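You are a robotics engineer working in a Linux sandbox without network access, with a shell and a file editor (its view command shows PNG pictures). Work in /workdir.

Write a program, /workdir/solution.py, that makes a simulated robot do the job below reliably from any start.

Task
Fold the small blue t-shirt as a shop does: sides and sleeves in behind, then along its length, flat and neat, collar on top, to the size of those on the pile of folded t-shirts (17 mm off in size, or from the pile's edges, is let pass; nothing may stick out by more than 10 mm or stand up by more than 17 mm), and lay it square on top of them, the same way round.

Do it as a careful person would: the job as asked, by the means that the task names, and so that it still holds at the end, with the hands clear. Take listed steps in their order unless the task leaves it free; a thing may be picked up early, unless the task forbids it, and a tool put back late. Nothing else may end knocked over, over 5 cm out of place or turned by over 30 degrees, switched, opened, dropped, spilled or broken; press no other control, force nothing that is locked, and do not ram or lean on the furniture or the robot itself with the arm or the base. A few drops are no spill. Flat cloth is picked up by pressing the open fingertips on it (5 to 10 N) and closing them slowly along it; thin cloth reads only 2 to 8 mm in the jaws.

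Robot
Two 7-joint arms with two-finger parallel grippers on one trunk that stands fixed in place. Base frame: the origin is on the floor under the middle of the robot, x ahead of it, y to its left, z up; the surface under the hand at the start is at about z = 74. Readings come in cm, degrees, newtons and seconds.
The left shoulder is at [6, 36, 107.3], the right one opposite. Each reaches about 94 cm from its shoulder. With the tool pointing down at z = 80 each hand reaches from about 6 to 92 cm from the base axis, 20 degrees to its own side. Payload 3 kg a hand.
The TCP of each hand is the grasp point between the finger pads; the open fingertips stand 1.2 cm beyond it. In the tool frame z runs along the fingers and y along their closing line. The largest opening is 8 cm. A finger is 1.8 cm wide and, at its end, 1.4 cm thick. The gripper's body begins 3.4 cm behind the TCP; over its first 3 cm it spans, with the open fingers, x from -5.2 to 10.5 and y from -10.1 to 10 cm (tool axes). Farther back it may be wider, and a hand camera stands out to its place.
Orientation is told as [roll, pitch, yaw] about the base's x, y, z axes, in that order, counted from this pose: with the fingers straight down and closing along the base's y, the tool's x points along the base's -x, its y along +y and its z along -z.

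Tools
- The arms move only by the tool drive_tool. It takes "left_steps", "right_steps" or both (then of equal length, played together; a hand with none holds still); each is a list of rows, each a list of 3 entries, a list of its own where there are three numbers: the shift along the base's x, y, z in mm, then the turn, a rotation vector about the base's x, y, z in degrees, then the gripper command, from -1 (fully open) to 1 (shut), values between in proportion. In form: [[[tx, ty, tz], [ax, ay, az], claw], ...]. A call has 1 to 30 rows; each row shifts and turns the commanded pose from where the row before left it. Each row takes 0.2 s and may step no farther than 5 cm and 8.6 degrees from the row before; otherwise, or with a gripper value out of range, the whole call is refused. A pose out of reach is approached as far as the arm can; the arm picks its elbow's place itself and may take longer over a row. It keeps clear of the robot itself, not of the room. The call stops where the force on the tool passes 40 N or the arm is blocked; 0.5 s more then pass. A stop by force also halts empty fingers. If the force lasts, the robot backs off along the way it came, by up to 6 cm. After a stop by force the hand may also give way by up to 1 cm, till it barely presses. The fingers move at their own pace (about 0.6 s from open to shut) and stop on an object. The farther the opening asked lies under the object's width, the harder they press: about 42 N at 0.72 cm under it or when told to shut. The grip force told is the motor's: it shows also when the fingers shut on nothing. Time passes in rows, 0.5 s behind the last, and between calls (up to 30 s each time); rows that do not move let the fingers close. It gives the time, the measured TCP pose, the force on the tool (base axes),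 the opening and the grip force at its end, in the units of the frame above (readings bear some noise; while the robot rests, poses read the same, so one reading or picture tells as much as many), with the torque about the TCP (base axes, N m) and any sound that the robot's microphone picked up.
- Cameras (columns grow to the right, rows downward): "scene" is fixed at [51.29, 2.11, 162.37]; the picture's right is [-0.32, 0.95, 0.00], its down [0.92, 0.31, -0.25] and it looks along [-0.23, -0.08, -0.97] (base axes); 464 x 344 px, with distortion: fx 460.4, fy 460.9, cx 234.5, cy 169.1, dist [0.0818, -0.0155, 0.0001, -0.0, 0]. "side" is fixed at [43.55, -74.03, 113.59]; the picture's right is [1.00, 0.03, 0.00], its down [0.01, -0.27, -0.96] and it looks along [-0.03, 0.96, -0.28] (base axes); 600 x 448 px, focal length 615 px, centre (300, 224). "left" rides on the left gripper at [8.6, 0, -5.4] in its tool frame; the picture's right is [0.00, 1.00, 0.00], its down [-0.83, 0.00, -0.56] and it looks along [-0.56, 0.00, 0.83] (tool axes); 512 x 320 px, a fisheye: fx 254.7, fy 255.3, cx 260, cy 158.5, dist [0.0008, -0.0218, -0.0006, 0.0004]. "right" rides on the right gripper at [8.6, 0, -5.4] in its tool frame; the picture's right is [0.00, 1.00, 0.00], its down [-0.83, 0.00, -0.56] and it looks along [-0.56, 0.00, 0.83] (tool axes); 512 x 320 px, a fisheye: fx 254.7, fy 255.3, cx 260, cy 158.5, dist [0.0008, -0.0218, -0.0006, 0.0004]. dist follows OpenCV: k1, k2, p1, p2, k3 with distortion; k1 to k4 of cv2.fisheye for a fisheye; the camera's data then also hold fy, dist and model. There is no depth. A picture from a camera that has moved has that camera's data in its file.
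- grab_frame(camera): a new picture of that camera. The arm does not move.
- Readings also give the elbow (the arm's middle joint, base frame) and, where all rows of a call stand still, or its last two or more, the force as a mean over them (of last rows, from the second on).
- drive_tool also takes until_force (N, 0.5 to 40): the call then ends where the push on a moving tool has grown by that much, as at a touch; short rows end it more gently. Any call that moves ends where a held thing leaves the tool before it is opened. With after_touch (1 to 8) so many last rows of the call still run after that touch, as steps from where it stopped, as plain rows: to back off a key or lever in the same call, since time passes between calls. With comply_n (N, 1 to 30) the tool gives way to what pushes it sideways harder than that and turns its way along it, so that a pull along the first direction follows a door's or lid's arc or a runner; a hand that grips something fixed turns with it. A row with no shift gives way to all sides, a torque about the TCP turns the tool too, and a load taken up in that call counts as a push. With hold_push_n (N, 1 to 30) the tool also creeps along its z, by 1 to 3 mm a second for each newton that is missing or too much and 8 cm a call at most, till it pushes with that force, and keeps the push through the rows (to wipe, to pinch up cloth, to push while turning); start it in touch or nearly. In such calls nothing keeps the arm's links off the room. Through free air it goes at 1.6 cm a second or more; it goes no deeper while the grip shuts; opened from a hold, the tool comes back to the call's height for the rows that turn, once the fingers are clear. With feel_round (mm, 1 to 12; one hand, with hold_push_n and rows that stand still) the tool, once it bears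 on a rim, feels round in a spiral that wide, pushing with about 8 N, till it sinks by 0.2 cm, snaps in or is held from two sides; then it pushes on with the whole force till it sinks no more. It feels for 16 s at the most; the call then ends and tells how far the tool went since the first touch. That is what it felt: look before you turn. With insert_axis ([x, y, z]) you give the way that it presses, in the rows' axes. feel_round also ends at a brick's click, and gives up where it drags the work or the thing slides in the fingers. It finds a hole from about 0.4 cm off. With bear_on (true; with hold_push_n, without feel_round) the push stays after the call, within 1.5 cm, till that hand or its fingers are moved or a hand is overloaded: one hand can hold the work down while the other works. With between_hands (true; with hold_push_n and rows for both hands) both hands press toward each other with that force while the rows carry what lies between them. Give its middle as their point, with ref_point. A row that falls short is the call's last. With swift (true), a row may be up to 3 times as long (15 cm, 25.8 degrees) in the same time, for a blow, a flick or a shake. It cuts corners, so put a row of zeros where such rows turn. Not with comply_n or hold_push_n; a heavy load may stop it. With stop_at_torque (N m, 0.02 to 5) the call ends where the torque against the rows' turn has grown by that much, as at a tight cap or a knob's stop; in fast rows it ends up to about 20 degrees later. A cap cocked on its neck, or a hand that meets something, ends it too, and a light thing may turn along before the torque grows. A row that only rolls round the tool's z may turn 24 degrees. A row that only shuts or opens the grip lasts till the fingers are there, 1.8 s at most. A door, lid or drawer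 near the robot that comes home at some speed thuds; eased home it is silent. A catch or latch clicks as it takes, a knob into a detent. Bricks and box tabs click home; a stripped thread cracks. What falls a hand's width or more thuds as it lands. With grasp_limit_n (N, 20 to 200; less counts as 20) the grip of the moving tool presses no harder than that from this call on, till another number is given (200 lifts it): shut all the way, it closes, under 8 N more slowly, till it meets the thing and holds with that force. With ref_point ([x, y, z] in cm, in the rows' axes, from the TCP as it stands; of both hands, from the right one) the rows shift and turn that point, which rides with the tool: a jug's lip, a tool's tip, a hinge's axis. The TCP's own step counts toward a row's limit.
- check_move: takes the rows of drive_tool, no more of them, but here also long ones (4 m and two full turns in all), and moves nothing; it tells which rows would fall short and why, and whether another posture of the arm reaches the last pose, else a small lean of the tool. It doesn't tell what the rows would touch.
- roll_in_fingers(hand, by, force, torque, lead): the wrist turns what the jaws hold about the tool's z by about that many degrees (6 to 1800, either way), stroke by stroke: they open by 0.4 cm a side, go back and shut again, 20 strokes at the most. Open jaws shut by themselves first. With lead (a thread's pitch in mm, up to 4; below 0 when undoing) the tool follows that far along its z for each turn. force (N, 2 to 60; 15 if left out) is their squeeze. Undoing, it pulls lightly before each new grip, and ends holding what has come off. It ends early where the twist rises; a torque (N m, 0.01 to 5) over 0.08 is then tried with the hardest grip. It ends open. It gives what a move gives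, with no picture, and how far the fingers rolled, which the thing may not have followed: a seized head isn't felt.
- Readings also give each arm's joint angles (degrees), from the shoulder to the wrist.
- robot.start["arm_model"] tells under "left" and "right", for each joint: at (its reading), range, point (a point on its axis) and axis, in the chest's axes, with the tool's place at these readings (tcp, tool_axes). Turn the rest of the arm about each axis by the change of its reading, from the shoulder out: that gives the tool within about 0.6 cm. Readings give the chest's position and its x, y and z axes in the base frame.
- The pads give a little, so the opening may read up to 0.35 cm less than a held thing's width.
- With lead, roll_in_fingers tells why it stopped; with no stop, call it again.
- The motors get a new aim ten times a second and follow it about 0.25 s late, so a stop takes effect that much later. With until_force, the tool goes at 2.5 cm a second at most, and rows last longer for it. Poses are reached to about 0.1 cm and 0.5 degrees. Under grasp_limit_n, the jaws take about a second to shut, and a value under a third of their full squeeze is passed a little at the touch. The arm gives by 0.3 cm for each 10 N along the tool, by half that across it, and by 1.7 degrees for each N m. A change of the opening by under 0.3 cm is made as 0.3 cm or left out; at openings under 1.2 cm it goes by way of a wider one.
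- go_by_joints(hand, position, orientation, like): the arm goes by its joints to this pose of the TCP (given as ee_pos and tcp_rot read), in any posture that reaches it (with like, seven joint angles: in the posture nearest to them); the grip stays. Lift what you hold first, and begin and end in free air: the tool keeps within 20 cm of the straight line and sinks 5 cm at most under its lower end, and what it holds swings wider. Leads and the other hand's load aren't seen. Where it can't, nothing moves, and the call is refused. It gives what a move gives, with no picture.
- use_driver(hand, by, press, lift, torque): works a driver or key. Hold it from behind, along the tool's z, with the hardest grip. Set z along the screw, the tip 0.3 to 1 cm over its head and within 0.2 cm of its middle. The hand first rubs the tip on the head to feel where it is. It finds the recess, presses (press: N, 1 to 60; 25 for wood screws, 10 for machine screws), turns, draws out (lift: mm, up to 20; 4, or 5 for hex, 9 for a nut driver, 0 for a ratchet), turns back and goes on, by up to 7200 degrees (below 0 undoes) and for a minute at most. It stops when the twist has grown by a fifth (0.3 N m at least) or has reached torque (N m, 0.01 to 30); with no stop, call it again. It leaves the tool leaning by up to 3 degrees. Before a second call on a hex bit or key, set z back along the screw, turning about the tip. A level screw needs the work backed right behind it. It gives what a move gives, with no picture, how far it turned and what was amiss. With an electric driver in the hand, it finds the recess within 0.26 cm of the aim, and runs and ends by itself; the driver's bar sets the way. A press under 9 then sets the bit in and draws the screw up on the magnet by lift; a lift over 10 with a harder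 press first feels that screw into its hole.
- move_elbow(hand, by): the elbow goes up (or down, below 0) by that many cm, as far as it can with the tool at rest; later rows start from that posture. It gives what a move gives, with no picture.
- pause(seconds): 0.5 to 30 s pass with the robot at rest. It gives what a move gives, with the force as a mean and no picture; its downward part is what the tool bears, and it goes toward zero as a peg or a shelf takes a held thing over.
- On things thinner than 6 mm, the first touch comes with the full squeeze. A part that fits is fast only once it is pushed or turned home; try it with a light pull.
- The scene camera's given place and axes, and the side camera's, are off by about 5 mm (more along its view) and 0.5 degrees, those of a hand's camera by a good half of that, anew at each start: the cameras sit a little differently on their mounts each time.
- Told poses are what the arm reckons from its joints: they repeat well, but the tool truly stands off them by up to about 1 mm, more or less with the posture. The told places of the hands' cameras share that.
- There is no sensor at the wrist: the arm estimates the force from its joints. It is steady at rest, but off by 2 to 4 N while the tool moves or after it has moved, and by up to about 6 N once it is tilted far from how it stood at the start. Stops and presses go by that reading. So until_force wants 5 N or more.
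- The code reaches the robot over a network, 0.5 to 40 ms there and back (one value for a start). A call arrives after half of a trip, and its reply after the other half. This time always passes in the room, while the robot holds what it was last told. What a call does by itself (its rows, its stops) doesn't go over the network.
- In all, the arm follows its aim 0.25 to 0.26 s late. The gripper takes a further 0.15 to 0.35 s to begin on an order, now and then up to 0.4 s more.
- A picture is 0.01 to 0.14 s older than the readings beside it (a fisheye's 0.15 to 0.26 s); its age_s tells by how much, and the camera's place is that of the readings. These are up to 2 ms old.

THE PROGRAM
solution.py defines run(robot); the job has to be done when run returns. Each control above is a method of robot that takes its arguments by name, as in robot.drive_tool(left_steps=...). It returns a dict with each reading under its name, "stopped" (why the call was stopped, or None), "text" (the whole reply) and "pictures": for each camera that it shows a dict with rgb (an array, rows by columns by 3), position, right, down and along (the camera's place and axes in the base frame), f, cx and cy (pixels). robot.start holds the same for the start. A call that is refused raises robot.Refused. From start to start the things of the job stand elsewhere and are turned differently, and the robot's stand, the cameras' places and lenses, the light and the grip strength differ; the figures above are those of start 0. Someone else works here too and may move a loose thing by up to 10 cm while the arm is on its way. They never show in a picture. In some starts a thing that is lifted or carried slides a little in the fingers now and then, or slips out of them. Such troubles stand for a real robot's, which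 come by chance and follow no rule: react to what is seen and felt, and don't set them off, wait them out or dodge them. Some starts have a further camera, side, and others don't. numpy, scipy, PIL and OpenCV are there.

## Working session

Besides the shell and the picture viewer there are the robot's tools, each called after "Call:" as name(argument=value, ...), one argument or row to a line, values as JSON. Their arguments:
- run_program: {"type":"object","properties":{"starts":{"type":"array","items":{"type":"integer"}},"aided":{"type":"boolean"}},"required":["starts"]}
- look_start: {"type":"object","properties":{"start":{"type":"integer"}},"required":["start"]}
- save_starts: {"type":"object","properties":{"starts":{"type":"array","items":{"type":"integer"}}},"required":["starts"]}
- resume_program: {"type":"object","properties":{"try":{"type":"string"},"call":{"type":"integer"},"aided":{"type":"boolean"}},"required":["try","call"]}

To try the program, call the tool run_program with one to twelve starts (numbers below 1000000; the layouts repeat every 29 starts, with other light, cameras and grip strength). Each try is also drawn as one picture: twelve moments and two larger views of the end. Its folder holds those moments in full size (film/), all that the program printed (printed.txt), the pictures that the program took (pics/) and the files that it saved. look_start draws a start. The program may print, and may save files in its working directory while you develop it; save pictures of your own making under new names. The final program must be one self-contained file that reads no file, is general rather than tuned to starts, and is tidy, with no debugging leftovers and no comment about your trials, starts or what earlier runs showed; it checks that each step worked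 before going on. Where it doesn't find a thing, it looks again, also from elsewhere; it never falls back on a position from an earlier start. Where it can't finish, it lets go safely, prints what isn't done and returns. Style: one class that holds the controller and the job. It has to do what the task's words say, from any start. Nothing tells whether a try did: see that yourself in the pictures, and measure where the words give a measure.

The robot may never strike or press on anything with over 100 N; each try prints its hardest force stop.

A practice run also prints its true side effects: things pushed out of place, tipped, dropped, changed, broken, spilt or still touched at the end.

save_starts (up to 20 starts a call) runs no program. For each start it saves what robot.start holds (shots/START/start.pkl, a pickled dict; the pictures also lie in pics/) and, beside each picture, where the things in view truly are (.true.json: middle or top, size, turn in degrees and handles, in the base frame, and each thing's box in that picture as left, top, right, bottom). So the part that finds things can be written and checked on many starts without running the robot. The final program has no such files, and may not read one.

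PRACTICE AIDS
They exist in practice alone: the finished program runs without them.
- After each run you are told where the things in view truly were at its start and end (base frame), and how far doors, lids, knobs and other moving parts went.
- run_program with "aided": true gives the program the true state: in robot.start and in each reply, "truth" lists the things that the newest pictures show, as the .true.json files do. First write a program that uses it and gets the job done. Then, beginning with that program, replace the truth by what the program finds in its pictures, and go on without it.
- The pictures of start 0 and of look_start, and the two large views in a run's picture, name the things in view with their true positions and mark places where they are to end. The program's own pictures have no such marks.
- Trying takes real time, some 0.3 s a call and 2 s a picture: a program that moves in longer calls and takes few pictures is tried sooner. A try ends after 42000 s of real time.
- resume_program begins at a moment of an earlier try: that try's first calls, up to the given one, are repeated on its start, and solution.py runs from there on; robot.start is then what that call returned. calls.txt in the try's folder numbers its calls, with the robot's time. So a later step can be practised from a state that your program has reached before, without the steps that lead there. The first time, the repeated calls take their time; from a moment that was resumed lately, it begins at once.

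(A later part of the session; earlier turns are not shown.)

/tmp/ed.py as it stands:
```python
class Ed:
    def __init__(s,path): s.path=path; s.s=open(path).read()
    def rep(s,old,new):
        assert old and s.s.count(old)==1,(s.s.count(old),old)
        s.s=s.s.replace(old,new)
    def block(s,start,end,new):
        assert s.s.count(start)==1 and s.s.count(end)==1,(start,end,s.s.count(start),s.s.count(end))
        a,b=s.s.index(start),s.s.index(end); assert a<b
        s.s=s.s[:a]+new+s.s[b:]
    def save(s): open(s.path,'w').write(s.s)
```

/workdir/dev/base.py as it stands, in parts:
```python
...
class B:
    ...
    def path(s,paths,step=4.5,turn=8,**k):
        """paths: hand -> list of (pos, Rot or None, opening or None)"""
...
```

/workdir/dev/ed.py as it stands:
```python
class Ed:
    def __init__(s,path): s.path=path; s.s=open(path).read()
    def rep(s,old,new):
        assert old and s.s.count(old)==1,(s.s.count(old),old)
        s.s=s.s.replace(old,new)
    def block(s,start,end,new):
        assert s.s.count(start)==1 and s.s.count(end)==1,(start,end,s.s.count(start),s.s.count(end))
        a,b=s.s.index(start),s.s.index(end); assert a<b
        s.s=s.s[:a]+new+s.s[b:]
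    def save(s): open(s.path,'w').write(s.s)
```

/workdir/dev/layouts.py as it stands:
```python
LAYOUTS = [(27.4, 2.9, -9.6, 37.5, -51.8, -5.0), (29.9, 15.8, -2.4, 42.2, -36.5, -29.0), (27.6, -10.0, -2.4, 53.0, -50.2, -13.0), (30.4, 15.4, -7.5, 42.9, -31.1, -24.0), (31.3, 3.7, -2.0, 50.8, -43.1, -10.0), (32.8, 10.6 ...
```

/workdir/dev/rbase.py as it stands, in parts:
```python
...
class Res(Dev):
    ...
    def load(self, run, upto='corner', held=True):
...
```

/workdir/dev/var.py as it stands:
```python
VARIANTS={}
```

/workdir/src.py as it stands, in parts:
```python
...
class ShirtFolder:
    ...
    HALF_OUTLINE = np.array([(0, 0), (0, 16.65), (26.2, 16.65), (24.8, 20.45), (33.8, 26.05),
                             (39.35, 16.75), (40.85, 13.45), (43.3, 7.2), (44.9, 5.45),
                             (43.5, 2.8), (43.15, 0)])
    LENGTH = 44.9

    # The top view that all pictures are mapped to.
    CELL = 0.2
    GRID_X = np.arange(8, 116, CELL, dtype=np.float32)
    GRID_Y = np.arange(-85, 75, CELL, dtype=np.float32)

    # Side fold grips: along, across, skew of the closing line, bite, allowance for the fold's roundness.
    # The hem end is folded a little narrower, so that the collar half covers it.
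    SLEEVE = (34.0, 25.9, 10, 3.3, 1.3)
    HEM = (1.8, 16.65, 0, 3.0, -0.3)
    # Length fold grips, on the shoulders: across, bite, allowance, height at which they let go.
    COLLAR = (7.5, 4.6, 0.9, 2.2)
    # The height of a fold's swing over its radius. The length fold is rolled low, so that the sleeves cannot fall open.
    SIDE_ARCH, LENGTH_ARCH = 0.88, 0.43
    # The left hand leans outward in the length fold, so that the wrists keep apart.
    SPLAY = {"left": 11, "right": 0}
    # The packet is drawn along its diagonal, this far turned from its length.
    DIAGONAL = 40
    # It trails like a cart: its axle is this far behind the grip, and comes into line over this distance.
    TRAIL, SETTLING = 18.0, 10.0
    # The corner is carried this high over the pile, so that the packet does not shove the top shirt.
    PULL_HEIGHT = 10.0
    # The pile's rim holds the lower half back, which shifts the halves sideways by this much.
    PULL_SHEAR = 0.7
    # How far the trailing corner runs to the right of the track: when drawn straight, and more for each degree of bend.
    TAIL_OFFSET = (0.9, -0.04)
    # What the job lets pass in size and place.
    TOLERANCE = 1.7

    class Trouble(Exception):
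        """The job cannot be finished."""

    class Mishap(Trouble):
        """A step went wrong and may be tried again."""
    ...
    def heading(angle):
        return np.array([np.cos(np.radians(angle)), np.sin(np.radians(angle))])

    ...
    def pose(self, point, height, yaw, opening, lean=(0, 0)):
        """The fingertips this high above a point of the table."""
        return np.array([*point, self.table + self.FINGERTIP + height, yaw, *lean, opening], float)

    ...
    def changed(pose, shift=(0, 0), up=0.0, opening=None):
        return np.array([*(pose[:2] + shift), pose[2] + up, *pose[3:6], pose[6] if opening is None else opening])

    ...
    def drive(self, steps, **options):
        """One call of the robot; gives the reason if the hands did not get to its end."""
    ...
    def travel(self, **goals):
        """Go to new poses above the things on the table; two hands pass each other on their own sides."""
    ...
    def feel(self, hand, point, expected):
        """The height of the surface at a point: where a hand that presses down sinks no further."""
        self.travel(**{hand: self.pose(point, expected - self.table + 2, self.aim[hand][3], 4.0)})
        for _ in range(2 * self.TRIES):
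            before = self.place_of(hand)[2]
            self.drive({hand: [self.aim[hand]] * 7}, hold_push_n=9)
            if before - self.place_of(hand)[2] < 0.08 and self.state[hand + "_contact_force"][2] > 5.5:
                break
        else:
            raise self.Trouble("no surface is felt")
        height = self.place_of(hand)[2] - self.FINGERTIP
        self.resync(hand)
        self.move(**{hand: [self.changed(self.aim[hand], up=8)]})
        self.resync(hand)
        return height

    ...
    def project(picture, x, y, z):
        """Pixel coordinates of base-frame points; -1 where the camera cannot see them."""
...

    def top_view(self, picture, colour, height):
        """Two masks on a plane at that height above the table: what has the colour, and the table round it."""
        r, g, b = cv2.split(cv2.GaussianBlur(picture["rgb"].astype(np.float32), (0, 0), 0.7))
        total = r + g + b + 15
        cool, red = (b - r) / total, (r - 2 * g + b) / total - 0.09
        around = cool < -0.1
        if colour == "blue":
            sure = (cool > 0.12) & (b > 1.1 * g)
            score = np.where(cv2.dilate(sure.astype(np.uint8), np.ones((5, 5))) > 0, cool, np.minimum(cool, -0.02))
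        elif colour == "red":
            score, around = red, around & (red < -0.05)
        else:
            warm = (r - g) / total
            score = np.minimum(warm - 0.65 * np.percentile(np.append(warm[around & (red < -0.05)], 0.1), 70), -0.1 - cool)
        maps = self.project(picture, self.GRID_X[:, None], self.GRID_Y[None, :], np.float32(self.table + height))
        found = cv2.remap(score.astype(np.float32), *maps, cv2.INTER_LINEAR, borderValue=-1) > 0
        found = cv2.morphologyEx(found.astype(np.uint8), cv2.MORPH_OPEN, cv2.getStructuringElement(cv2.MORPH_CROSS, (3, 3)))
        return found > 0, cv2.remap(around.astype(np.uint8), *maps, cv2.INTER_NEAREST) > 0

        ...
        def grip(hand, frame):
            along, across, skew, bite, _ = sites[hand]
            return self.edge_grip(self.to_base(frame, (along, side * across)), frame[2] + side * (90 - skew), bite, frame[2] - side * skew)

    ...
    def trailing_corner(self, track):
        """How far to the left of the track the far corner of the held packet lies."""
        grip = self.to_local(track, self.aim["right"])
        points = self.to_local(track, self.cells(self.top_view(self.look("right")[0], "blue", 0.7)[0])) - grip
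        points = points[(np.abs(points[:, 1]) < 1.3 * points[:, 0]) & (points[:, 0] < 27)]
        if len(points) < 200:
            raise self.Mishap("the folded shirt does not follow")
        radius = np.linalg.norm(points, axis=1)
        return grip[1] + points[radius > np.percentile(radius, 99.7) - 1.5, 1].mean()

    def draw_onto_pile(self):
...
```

```bash
cd /workdir; cp src.py dev/src_v6.py; python - <<'EOF'
import sys; sys.path.insert(0,'dev')
from ed import Ed
e=Ed('src.py')
e.rep("SIDE_ARCH, LENGTH_ARCH = 0.88, 0.43","SIDE_ARCH, LENGTH_ARCH = 0.88, 0.54")
e.rep("""    GRID_Y = np.arange(-85, 75, CELL, dtype=np.float32)
""","""    GRID_Y = np.arange(-85, 75, CELL, dtype=np.float32)
    # The table's red, green and blue over its green, under neutral light.
    WOOD = np.array([1.285, 1.0, 0.594], np.float32)
""")
e.rep('''    def top_view(self, picture, colour, height):
        """Two masks on a plane at that height above the table: what has the colour, and the table round it."""
        r, g, b = cv2.split(cv2.GaussianBlur(picture["rgb"].astype(np.float32), (0, 0), 0.7))
''','''    def balanced(self, picture):
        """The picture's smoothed colours without their cast, judged by the table."""
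        rgb = cv2.GaussianBlur(picture["rgb"].astype(np.float32), (0, 0), 0.7)
        ratios = rgb[::2, ::2] / np.maximum(rgb[::2, ::2, 1:2], 20) / self.WOOD
        wood = ratios[np.all(np.abs(ratios - 1) < (0.17, 0.01, 0.25), axis=2)]
        return rgb / np.median(wood, axis=0) if len(wood) > 3000 else rgb

    def top_view(self, picture, colour, height):
        """Two masks on a plane at that height above the table: what has the colour, and the table round it."""
        r, g, b = cv2.split(self.balanced(picture))
''')
e.rep('''        radius = np.linalg.norm(points, axis=1)
        return grip[1] + points[radius > np.percentile(radius, 99.7) - 1.5, 1].mean()
''','''        reach = points @ self.heading(15)
        return grip[1] + points[reach > np.percentile(reach, 99.7) - 1.2, 1].mean()
''')
e.rep("TAIL_OFFSET = (0.9, -0.04)","TAIL_OFFSET = (0.55, -0.04)")
e.save()
EOF
cat > dev/wbtest.py <<'EOF'
import sys,pickle,cv2,glob,numpy as np
sys.path[:0]=['/workdir','/workdir/dev']
import src,src_v6
np.set_printoptions(precision=2,suppress=True,linewidth=220,floatmode='fixed')
from multiprocessing import Pool
N=src.ShirtFolder.__new__(src.ShirtFolder); O=src_v6.ShirtFolder.__new__(src_v6.ShirtFolder); N.table=O.table=74.
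def one(f):
    p=pickle.load(open(f,'rb')); out=[]
    for c in ('blue','red','wood'):
        a,b=N.top_view(p,c,.5),O.top_view(p,c,.5)
        out+= [(a[0]&~b[0]).sum()*.04,(b[0]&~a[0]).sum()*.04]
    raw=cv2.GaussianBlur(p['rgb'].astype('f4'),(0,0),.7); g=(N.balanced(p).mean((0,1))/raw.mean((0,1)))
    return f,out,g
fs=sorted(glob.glob('runs/029_*/*look*.pkl')+glob.glob('runs/018_*/0[0-3]look*.pkl')+glob.glob('runs/017_*/0[0-3]look*.pkl'))
R=Pool(4).map(one,fs)
for cam in ('left','right','scene','side'):
    S=[r for r in R if cam in r[0]]; A=np.array([r[1] for r in S]); G=np.array([r[2] for r in S])
    print(cam,len(S),'gains',G.min(0),np.median(G,0),G.max(0),'unbalanced',(G[:,0]==1).sum())
    for i,n in enumerate('blue+ blue- red+ red- wood+ wood-'.split()):
        k=np.argsort(-A[:,i])[:2]; print('  ',n,'med %.1f'%np.median(A[:,i]),[(S[j][0][5:-4],round(A[j,i])) for j in k])
EOF
nproc; time python dev/wbtest.py; python dev/tails.py runs/029_*
```

```text
2
left 186 gains [0.92 1.00 0.90] [1.00 1.00 1.01] [1.07 1.00 1.08] unbalanced 0
   blue+ med 0.7 [('029_start41/06look_left', 200), ('029_start54/06look_left', 25)]
   blue- med 0.0 [('029_start50/07look_left', 40), ('029_start47/06look_left', 38)]
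   red+ med 0.0 [('029_start147/06look_left', 10), ('029_start164/06look_left', 7)]
   red- med 0.0 [('029_start143/11look_left', 19), ('029_start143/07look_left', 14)]
   wood+ med 2.6 [('029_start147/10look_left', 122), ('029_start164/10look_left', 113)]
   wood- med 0.0 [('029_start41/10look_left', 86), ('029_start41/01look_left', 64)]
right 354 gains [0.90 1.00 0.91] [0.99 1.00 1.00] [1.07 1.00 1.12] unbalanced 0
   blue+ med 0.7 [('029_start147/08look_right', 250), ('029_start147/06look_right', 106)]
   blue- med 0.0 [('029_start50/19look_right', 82), ('029_start50/20look_right', 62)]
   red+ med 0.0 [('017_start69/02look_right', 9), ('017_start69/01look_right', 5)]
   red- med 0.4 [('029_start143/12look_right', 11), ('029_start147/08look_right', 11)]
   wood+ med 0.0 [('017_start69/02look_right', 91), ('029_start50/02look_right', 81)]
   wood- med 5.0 [('029_start147/08look_right', 109), ('029_start147/06look_right', 89)]
scene 72 gains [0.93 1.00 0.86] [1.01 1.00 0.99] [1.06 1.00 1.06] unbalanced 0
   blue+ med 0.0 [('029_start45/00look_scene', 15), ('029_start45/01look_scene', 15)]
   blue- med 1.5 [('029_start50/01look_scene', 17), ('029_start50/00look_scene', 17)]
   red+ med 0.0 [('017_start94/01look_scene', 1), ('018_start133/00look_scene', 1)]
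   red- med 0.4 [('029_start143/01look_scene', 14), ('029_start143/00look_scene', 14)]
   wood+ med 3.3 [('017_start85/01look_scene', 38), ('017_start85/00look_scene', 38)]
   wood- med 0.0 [('029_start45/00look_scene', 42), ('029_start45/01look_scene', 42)]
side 72 gains [0.97 1.00 0.88] [1.00 1.00 0.99] [1.19 1.00 1.07] unbalanced 0
   blue+ med 0.0 [('018_start129/00look_side', 173), ('018_start129/01look_side', 164)]
   blue- med 1.0 [('029_start29/01look_side', 95), ('029_start29/00look_side', 87)]
   red+ med 0.0 [('017_start61/00look_side', 14), ('017_start61/01look_side', 12)]
   red- med 0.0 [('017_start61/00look_side', 4), ('017_start61/01look_side', 3)]
   wood+ med 0.1 [('017_start59/00look_side', 662), ('017_start59/01look_side', 653)]
   wood- med 0.8 [('017_start75/00look_side', 76), ('017_start75/01look_side', 75)]
runs/029_start143   3.5 |   3.2   3.3   3.8  ||    2.6 |   2.2   2.2   2.8  ||    1.8 |   1.4   1.8   2.5
runs/029_start147  -0.9 |   0.7   2.0   2.4  ||    3.4 |   3.1   4.0   4.3  ||    1.7 |   2.2   2.4   2.6
runs/029_start152   6.2 |   6.1   5.9   6.4  ||    4.8 |   4.8   4.8   5.4  ||    3.6 |   3.7   4.0   4.2
runs/029_start158   1.7 |   1.8   2.0   2.7  ||    1.6 |   1.7   2.1   2.8  ||    2.3 |   2.3   2.6   3.4
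runs/029_start164   3.1 |   3.3   3.4   4.0  ||    2.0 |   2.2   2.3   3.0  ||    1.4 |   1.5   2.0   2.5
runs/029_start169   2.0 |   1.9   2.2   2.7  ||    1.7 |   1.7   2.0   2.5  ||    2.0 |   1.9   2.3   2.6
runs/029_start29   2.1 |   2.3   2.7   3.5  ||    1.8 |   1.8   2.3   3.0  ||    1.8 |   1.9   2.5   3.0
runs/029_start41   0.8 |   1.0   1.4   1.7  ||    0.9 |   1.1   1.6   2.0  ||    2.0 |   2.2   2.7   2.9
runs/029_start45   3.1 |   3.0   3.6   4.0  ||    2.4 |   2.3   2.9   3.3  ||    2.1 |   1.8   2.6   2.8
runs/029_start47   3.2 |   3.2   3.1   3.7  ||    2.4 |   2.3   2.2   2.8  ||    1.3 |   1.3   1.4   2.3
runs/029_start50   3.4 |   3.2   3.6   3.8  ||    2.7 |   2.3   2.8   3.0  ||    1.8 |   1.6   1.7   1.9
runs/029_start54   0.9 |   0.7   1.3   1.7  ||    1.0 |   0.7   1.6   1.9  ||    1.5 |   1.3   2.0   2.3
real	1m6.177s
user	1m50.976s
sys	0m16.256s
```

```bash
cd /workdir; cat > dev/wbview.py <<'EOF'
import sys,pickle,cv2,glob,numpy as np
sys.path[:0]=['/workdir','/workdir/dev']
import src,src_v6
N=src.ShirtFolder.__new__(src.ShirtFolder); O=src_v6.ShirtFolder.__new__(src_v6.ShirtFolder); N.table=O.table=74.
ims=[]
for a in sys.argv[1:]:
    f,c=a.split(':'); p=pickle.load(open('runs/'+f+'.pkl','rb'))
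    n,o=N.top_view(p,c,.5)[0],O.top_view(p,c,.5)[0]
    u,v=N.project(p,N.GRID_X[:,None],N.GRID_Y[None,:],np.float32(74.5))
    im=cv2.remap(np.ascontiguousarray(p['rgb'][...,::-1]),u,v,cv2.INTER_LINEAR)
    im[n&~o]=(0,255,0); im[o&~n]=(255,0,255); im=cv2.resize(im[::-1,::-1],None,fx=.6,fy=.6,interpolation=cv2.INTER_AREA)
    cv2.putText(im,a,(3,14),0,.5,(255,255,255),1); ims.append(im)
while len(ims)%3: ims.append(ims[0]*0)
cv2.imwrite('/tmp/m.png',np.vstack([np.hstack(ims[i:i+3]) for i in range(0,len(ims),3)]))
EOF
rm -f /tmp/m.png; python dev/wbview.py 029_start41/06look_left:blue 029_start147/08look_right:blue 029_start147/06look_right:blue 029_start50/19look_right:blue 029_start50/20look_right:blue 018_start129/00look_side:blue 029_start29/01look_side:blue 029_start147/10look_left:wood 029_start147/08look_right:wood
```

```text
(no output)
```

View /tmp/m.png

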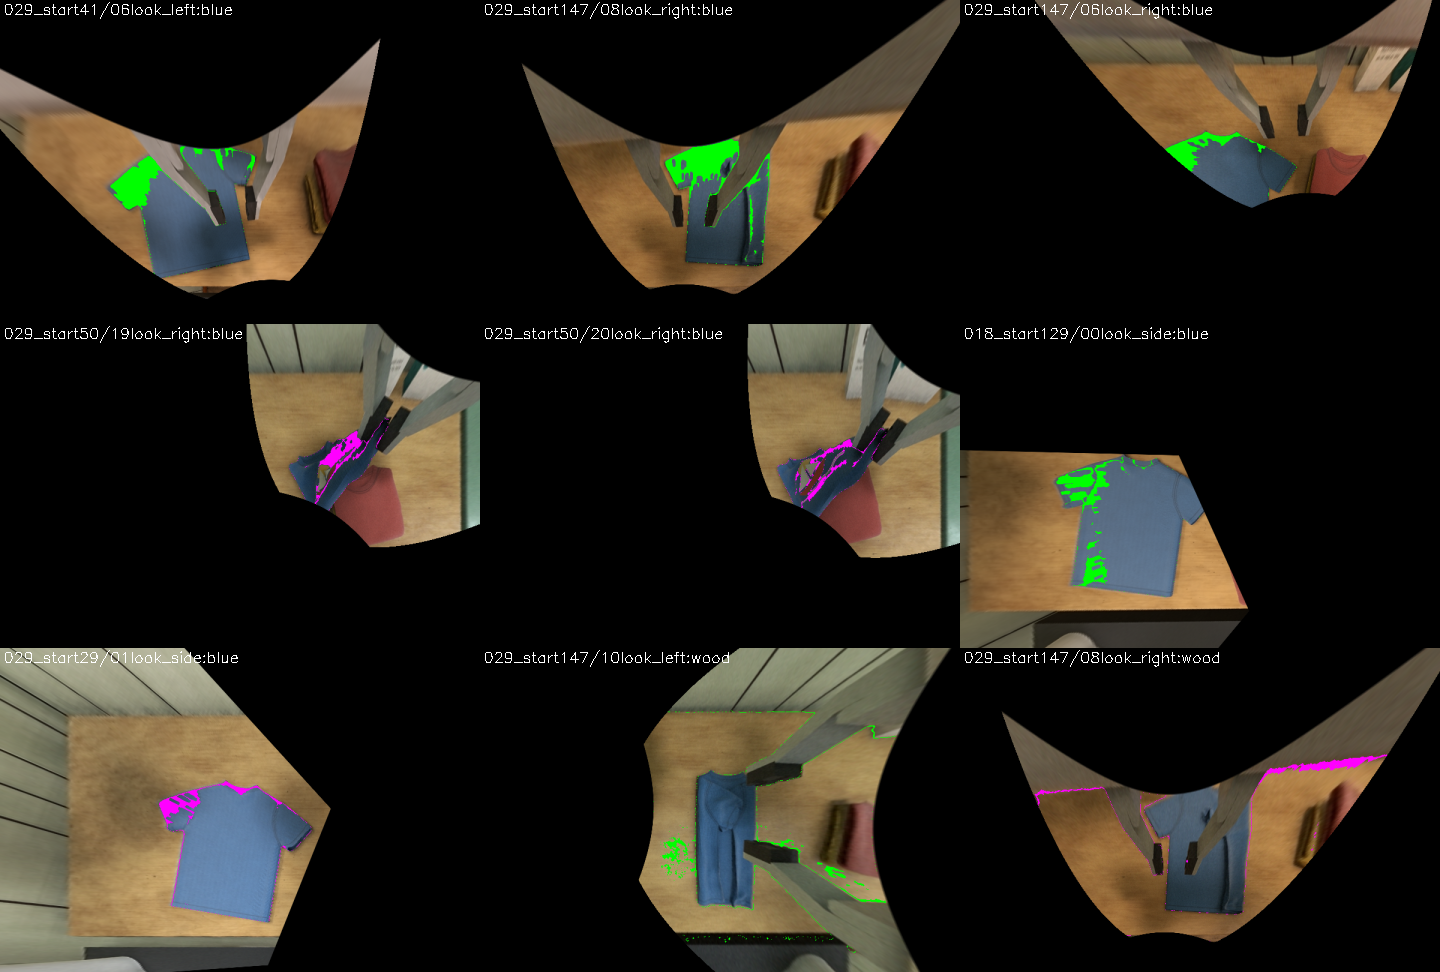

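```bash
cd /workdir; sed -i 's/sure = (cool > 0.12) & (b > 1.1 \* g)/sure = (cool > 0.085) \& (b > 1.08 * g)/' src.py; grep -n "sure =" src.py; cat > dev/wbtest2.py <<'EOF'
import sys,pickle,cv2,glob,numpy as np
sys.path[:0]=['/workdir','/workdir/dev']
import src,src_v6
from multiprocessing import Pool
N=src.ShirtFolder.__new__(src.ShirtFolder); O=src_v6.ShirtFolder.__new__(src_v6.ShirtFolder); N.table=O.table=74.
def one(f):
    p=pickle.load(open(f,'rb'))
    a,b=N.top_view(p,'blue',.5)[0],O.top_view(p,'blue',.5)[0]
    far=cv2.dilate(b.astype('u1'),np.ones((25,25)))==0
    return f,[(a&~b).sum()*.04,(b&~a).sum()*.04,(a&far).sum()*.04]
fs=sorted(glob.glob('runs/029_*/*look*.pkl')+glob.glob('runs/018_*/*look*.pkl')+glob.glob('runs/017_*/0[0-3]look*.pkl'))
R=Pool(2).map(one,fs)
for cam in ('left','right','scene','side'):
    S=[r for r in R if cam in r[0]]; A=np.array([r[1] for r in S])
    for i,n in enumerate('blue+ blue- far+'.split()):
        k=np.argsort(-A[:,i])[:5]; print(cam,n,'med %.1f'%np.median(A[:,i]),[(S[j][0][5:-4],round(A[j,i])) for j in k])
EOF
python dev/wbtest2.py
```

```text
356:            sure = (cool > 0.085) & (b > 1.08 * g)
left blue+ med 2.0 [('018_start88/07look_left', 263), ('029_start41/06look_left', 209), ('029_start54/06look_left', 75), ('018_start133/06look_left', 41), ('018_start119/07look_left', 35)]
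left blue- med 0.0 [('029_start50/07look_left', 31), ('029_start164/06look_left', 23), ('029_start147/06look_left', 21), ('029_start47/06look_left', 21), ('029_start169/06look_left', 20)]
left far+ med 0.0 [('018_start88/07look_left', 114), ('029_start41/06look_left', 111), ('029_start54/06look_left', 1), ('029_start50/07look_left', 0), ('029_start50/08look_left', 0)]
right blue+ med 2.3 [('029_start147/08look_right', 250), ('029_start147/19look_right', 108), ('029_start147/06look_right', 106), ('018_start123/09look_right', 101), ('029_start45/19look_right', 98)]
right blue- med 0.0 [('029_start50/19look_right', 35), ('029_start50/20look_right', 28), ('018_start119/04look_right', 18), ('018_start119/16look_right', 18), ('029_start50/08look_right', 18)]
right far+ med 0.0 [('029_start147/08look_right', 68), ('029_start147/19look_right', 35), ('029_start147/06look_right', 24), ('029_start45/18look_right', 11), ('029_start54/18look_right', 6)]
scene blue+ med 0.1 [('029_start45/00look_scene', 17), ('029_start45/01look_scene', 16), ('017_start59/00look_scene', 10), ('017_start69/00look_scene', 10), ('017_start59/01look_scene', 10)]
scene blue- med 1.5 [('029_start50/01look_scene', 17), ('029_start50/00look_scene', 17), ('018_start122/01look_scene', 15), ('018_start122/00look_scene', 14), ('029_start47/00look_scene', 14)]
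scene far+ med 0.0 [('017_start100/00look_scene', 0), ('017_start100/01look_scene', 0), ('017_start111/00look_scene', 0), ('017_start111/01look_scene', 0), ('017_start58/00look_scene', 0)]
side blue+ med 0.2 [('018_start129/00look_side', 231), ('018_start129/01look_side', 228), ('018_start88/00look_side', 88), ('018_start88/01look_side', 85), ('017_start111/01look_side', 41)]
side blue- med 0.7 [('017_start59/01look_side', 34), ('017_start59/00look_side', 34), ('029_start29/01look_side', 20), ('029_start29/00look_side', 20), ('029_start50/00look_side', 17)]
side far+ med 0.0 [('018_start129/00look_side', 33), ('018_start129/01look_side', 18), ('018_start88/00look_side', 1), ('018_start88/01look_side', 1), ('017_start100/00look_side', 0)]
```

```bash
cd /workdir; rm -f /tmp/m.png; python dev/wbview.py 018_start88/07look_left:blue 029_start147/19look_right:blue 029_start45/18look_right:blue 029_start50/07look_left:blue 029_start45/19look_right:blue 018_start123/09look_right:blue 017_start59/01look_side:blue 018_start129/00look_side:blue 029_start54/18look_right:blue
```

```text
(no output)
```

View /tmp/m.png

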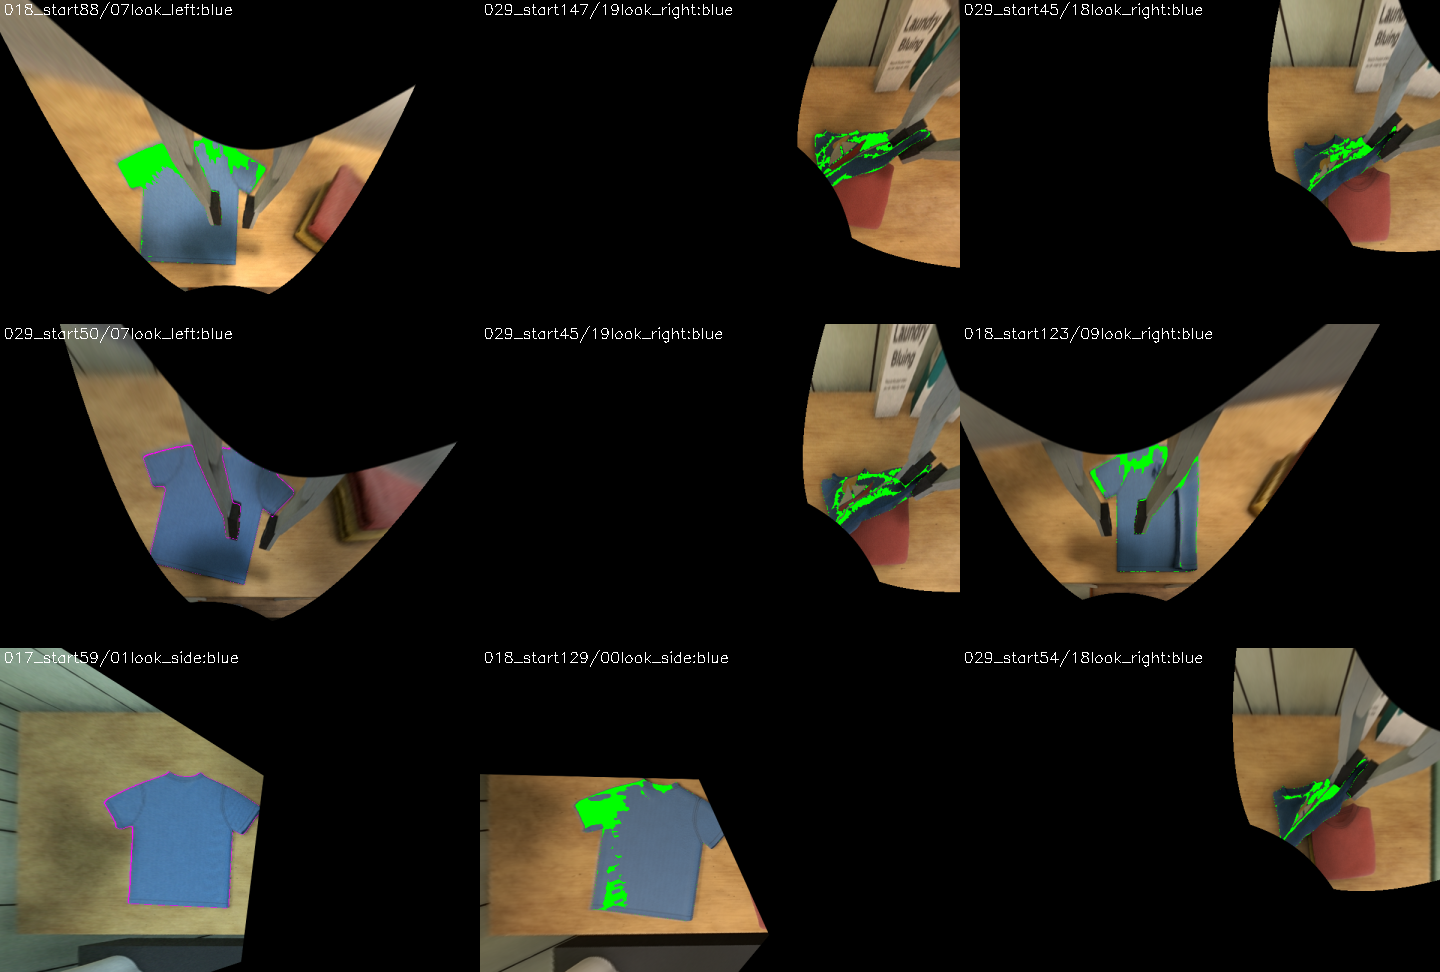

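```bash
cd /workdir; python - <<'EOF'
import sys; sys.path.insert(0,'dev')
from ed import Ed
e=Ed('src.py')
e.rep("""        self.travel(**{hand: self.pose(point, expected - self.table + 2, self.aim[hand][3], 4.0)})
""","""        self.travel(**{hand: self.pose(point, expected - self.table + 2, self.aim[hand][3], 4.0)})
        self.drive({hand: [self.changed(self.aim[hand], up=-depth) for depth in np.linspace(0, 3.5, 30)]}, until_force=6)
""")
e.save()
EOF
grep -h -B1 -A12 "look 3" runs/029_start158/log.txt | cut -c1-200 | head -40; time python dev/mock.py 2>&1 | grep -v -E "better|stage" | cut -c1-220
```

```text
    J [-3.01, -38.51, 138.6] [17.5, -31.2, 2.4, 155.5, 5.8, 67.3, 16.7]
  look 3
  Tblue [50.2 17.1 74.2] [[25.0, 3.8, 74.2], [29.6, 36.8, 74.2], [65.0, 40.5, 74.3], [58.1, -9.5, 74.3]] [70.3 14.3 74.2] top 74.8 [[58.1, -9.5, 74.3], [65.0, 40.5, 74.3], [29.6, 36.8, 74.2], [25.0, 3
  Tred [ 38.6 -29.9  77.1] 11.0
  t=7.6  |r [36.58, -29.97, 101.75] err[-0.05  0.06 -0.04] F[2.5, -0.5, -2.2] o3.97 g0
    J [-3.39, -38.7, 138.51] [13.3, -32.1, -3.2, 156.1, 0.5, 67.5, 10.4]
  look 4
  Tblue [50.2 17.1 74.2] [[25.0, 3.8, 74.2], [29.6, 36.8, 74.2], [65.0, 40.5, 74.3], [58.1, -9.5, 74.3]] [70.3 14.3 74.2] top 74.8 [[58.1, -9.5, 74.3], [65.0, 40.5, 74.3], [29.6, 36.8, 74.2], [25.0, 3
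  Tred [ 38.6 -29.9  77.1] 11.0
square_up [ 38.65 -30.11  12.19] [16.73 18.36]
square_up [ 38.65 -30.11  12.19] [16.73 18.36]
measure_folded red [ 38.72 -30.1   12.19] [21.69 17.75]
  t=10.1  |r [38.73, -30.05, 81.2] err[0.01 0.05 0.  ] F[0.2, -0.8, 0.7] o3.97 g0
    J [15.8, -34.07, 138.4] [13.6, 3.1, -3.1, 167.5, 0.5, 9.2, 10.0]
The shirt lies on the pile, folded to 22.7 by 18.9 cm; the pile measures 22.9 by 18.9 cm.
0 t=127 cpu 6 far 64.3pinch 60.3letgo2 near 23.9letgo2 24.0drag gap 5.5 letgo2 ARMS
The shirt lies on the pile, folded to 22.7 by 18.9 cm; the pile measures 22.9 by 19.0 cm.
1 t=144 cpu 6 far 65.9pinch 69.0letgo2 near 23.9letgo2 19.2letgo1 gap 5.4 letgo2 ARMS
The shirt lies on the pile, folded to 22.6 by 18.9 cm; the pile measures 22.9 by 18.9 cm.
2 t=130 cpu 6 far 68.9letgo2 64.7slide near 28.4letgo2 24.0after gap 5.8 pinch ARMS
The shirt lies on the pile, folded to 22.6 by 18.9 cm; the pile measures 22.9 by 18.9 cm.
3 t=133 cpu 6 far 67.1pinch 69.2letgo2 near 23.9letgo2 20.0letgo1 gap 5.5 letgo2 ARMS
The shirt lies on the pile, folded to 22.6 by 18.9 cm; the pile measures 22.9 by 18.9 cm.
4 t=124 cpu 6 far 64.7pinch 67.0pinch near 24.0letgo2 26.7letgo1 gap 5.8 pinch ARMS
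The shirt lies on the pile, folded to 22.7 by 18.9 cm; the pile measures 22.9 by 18.9 cm.
5 t=132 cpu 7 far 63.8pinch 69.5pinch near 24.0letgo2 29.4letgo1 gap 5.6 letgo2 ARMS
The shirt lies on the pile, folded to 22.6 by 18.9 cm; the pile measures 22.9 by 18.9 cm.
6 t=136 cpu 7 far 68.0pinch 69.0letgo2 near 23.9letgo2 35.1letgo1 gap 5.6 letgo2 ARMS slide0:14.1 after1:14.7 after2:14.8
The shirt lies on the pile, folded to 22.7 by 18.9 cm; the pile measures 22.9 by 18.9 cm.
7 t=138 cpu 5 far 65.9pinch 69.5pinch near 24.0letgo2 30.6letgo1 gap 5.8 turn0 ARMS
The shirt lies on the pile, folded to 22.7 by 18.9 cm; the pile measures 22.9 by 18.9 cm.
8 t=130 cpu 6 far 69.5pinch 69.2pinch near 28.9after 28.5after gap 5.8 pinch ARMS letgo22:14.4
The shirt lies on the pile, folded to 22.6 by 18.9 cm; the pile measures 23.0 by 18.9 cm.
9 t=131 cpu 6 far 63.2letgo2 64.4pinch near 28.5letgo2 24.0letgo2 gap 5.7 letgo2 ARMS
The shirt lies on the pile, folded to 22.7 by 18.9 cm; the pile measures 22.9 by 19.0 cm.
10 t=134 cpu 5 far 61.7pinch 69.1pinch near 23.8letgo2 23.9letgo1 gap 5.2 letgo2 ARMS
The shirt lies on the pile, folded to 22.7 by 18.9 cm; the pile measures 23.0 by 18.9 cm.
11 t=132 cpu 4 far 67.9pinch 68.7letgo2 near 23.9letgo2 24.0letgo1 gap 5.6 letgo2 ARMS after1:14.6 after2:14.6
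The shirt lies on the pile, folded to 22.7 by 18.9 cm; the pile measures 22.9 by 18.9 cm.
12 t=130 cpu 6 far 53.6pinch 69.5pinch near 23.9turn0 28.4letgo1 gap 5.2 letgo2 ARMS
The shirt lies on the pile, folded to 22.7 by 18.9 cm; the pile measures 22.9 by 18.9 cm.
13 t=140 cpu 6 far 66.2pinch 69.1letgo2 near 23.9letgo2 20.9letgo1 gap 5.4 letgo2 ARMS
The shirt lies on the pile, folded to 22.6 by 18.9 cm; the pile measures 22.9 by 18.9 cm.
14 t=123 cpu 6 far 69.0letgo2 65.5pinch near 30.7letgo2 24.0letgo1 gap 5.8 pinch ARMS
The shirt lies on the pile, folded to 22.7 by 18.9 cm; the pile measures 22.9 by 18.9 cm.
15 t=122 cpu 6 far 66.0letgo2 69.6pinch near 28.5after 28.9after gap 5.8 pinch ARMS letgo21:13.9
The shirt lies on the pile, folded to 22.7 by 18.9 cm; the pile measures 22.9 by 19.0 cm.
16 t=131 cpu 6 far 66.7pinch 60.5slide near 27.1letgo2 24.0letgo2 gap 4.9 slide ARMS
The shirt lies on the pile, folded to 22.7 by 18.9 cm; the pile measures 22.9 by 18.9 cm.
17 t=132 cpu 6 far 63.4letgo2 62.4pinch near 27.0letgo2 24.0letgo2 gap 5.7 letgo2 ARMS
The shirt lies on the pile, folded to 22.7 by 18.9 cm; the pile measures 22.9 by 18.9 cm.
18 t=132 cpu 6 far 66.7pinch 69.2pinch near 25.2after 31.5letgo2 gap 5.8 pinch ARMS letgo21:14.4
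The shirt lies on the pile, folded to 22.7 by 18.9 cm; the pile measures 22.9 by 18.9 cm.
19 t=123 cpu 6 far 69.3pinch 71.7pinch near 27.0letgo2 32.6after gap 5.8 turn0 ARMS letgo21:13.2 letgo22:13.8
The shirt lies on the pile, folded to 22.7 by 18.9 cm; the pile measures 22.9 by 19.0 cm.
20 t=132 cpu 6 far 62.2pinch 64.6pinch near 24.0letgo2 22.9letgo1 gap 5.7 letgo2 ARMS
The shirt lies on the pile, folded to 22.7 by 18.9 cm; the pile measures 23.0 by 18.9 cm.
21 t=124 cpu 6 far 68.0pinch 67.3letgo2 near 24.0letgo2 31.7after gap 5.6 letgo2 ARMS after1:15.0 letgo22:13.5
The shirt lies on the pile, folded to 22.6 by 18.9 cm; the pile measures 22.9 by 18.9 cm.
22 t=122 cpu 7 far 66.7pinch 68.1pinch near 24.6letgo2 29.1letgo1 gap 5.8 pinch ARMS
The shirt lies on the pile, folded to 22.7 by 18.9 cm; the pile measures 22.9 by 18.9 cm.
23 t=129 cpu 5 far 62.3letgo2 62.4pinch near 27.1letgo2 24.0letgo2 gap 5.7 letgo2 ARMS
The shirt lies on the pile, folded to 22.7 by 18.9 cm; the pile measures 22.9 by 18.9 cm.
24 t=130 cpu 9 far 58.8pinch 66.4pinch near 23.8letgo2 29.1letgo2 gap 4.4 slide ARMS
The shirt lies on the pile, folded to 22.6 by 18.9 cm; the pile measures 22.9 by 18.9 cm.
25 t=124 cpu 8 far 69.7pinch 62.3letgo2 near 24.3letgo2 29.2after gap 4.8 after ARMS after1:13.7 pinch1:14.5 turn11:14.5 letgo22:12.6 after2:13.5
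The shirt lies on the pile, folded to 22.7 by 18.9 cm; the pile measures 22.9 by 19.0 cm.
26 t=124 cpu 8 far 68.8pinch 69.3pinch near 28.0letgo2 29.2after gap 5.8 pinch ARMS letgo22:14.9
The shirt lies on the pile, folded to 22.7 by 18.9 cm; the pile measures 22.9 by 18.9 cm.
27 t=135 cpu 8 far 68.3pinch 70.4pinch near 26.2letgo2 31.4after gap 5.8 turn0 ARMS letgo21:14.5 letgo22:14.5
The shirt lies on the pile, folded to 22.7 by 18.9 cm; the pile measures 22.8 by 19.0 cm.
28 t=131 cpu 7 far 60.5pinch 64.9pinch near 26.9letgo2 24.0drag gap 5.8 pinch ARMS
real	3m2.647s
user	2m32.165s
sys	0m37.635s
```

```bash
cd /workdir; echo 'VARIANTS={s:dict(LENGTH_ARCH=0.47) for s in (293,295,298,300,304,307)}' > dev/var.py; cat src.py dev/tail.py dev/var.py > solution.py; cat dev/mockdev.py | head -20; python dev/mockdev.py 2>&1 | tail -3 | cut -c1-200
```

```text
import sys, os; os.makedirs('/tmp/t_start94',exist_ok=True); os.chdir('/tmp/t_start94'); os.system('rm -f *')
text=open('/workdir/dev/mock.py').read().split("V=len(sys.argv)")[0]
exec(text.replace("import src,","import solution as src,").replace("class M(F)","class M(src.Dev)"))
V=1; r=R(7); M(r).run()
print(''.join(l for l in open('log.txt') if not l.startswith('  ')))
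    if stopped and 'hold_push_n' not in o: log('STOP', {h: p[-1] for h, p in rows.items()}, stopped, self.state['text'][600:1200].replace('\n', ' / '))
                                                                                                     ~~~~~~~~~~^^^^^^^^
KeyError: 'text'
```

```bash
cd /workdir; sed -i "s/if stopped and 'hold_push_n' not in o:/if stopped and not o:/" dev/tail.py; cat src.py dev/tail.py dev/var.py > solution.py; python dev/mockdev.py 2>&1 | tail -8 | cut -c1-200
```

```text
tail [24.5 -0.5] 0.53
tail [19.5  4.5] 5.57
tail [14.5 -3.7] -2.66
lay_on_pile None
square_up [ 59.3 -35.4 -31. ] [18.7 18.7]
measure_folded blue [ 59.4 -35.4 -31. ] [22.7 18.9]
lies_on_pile True
```

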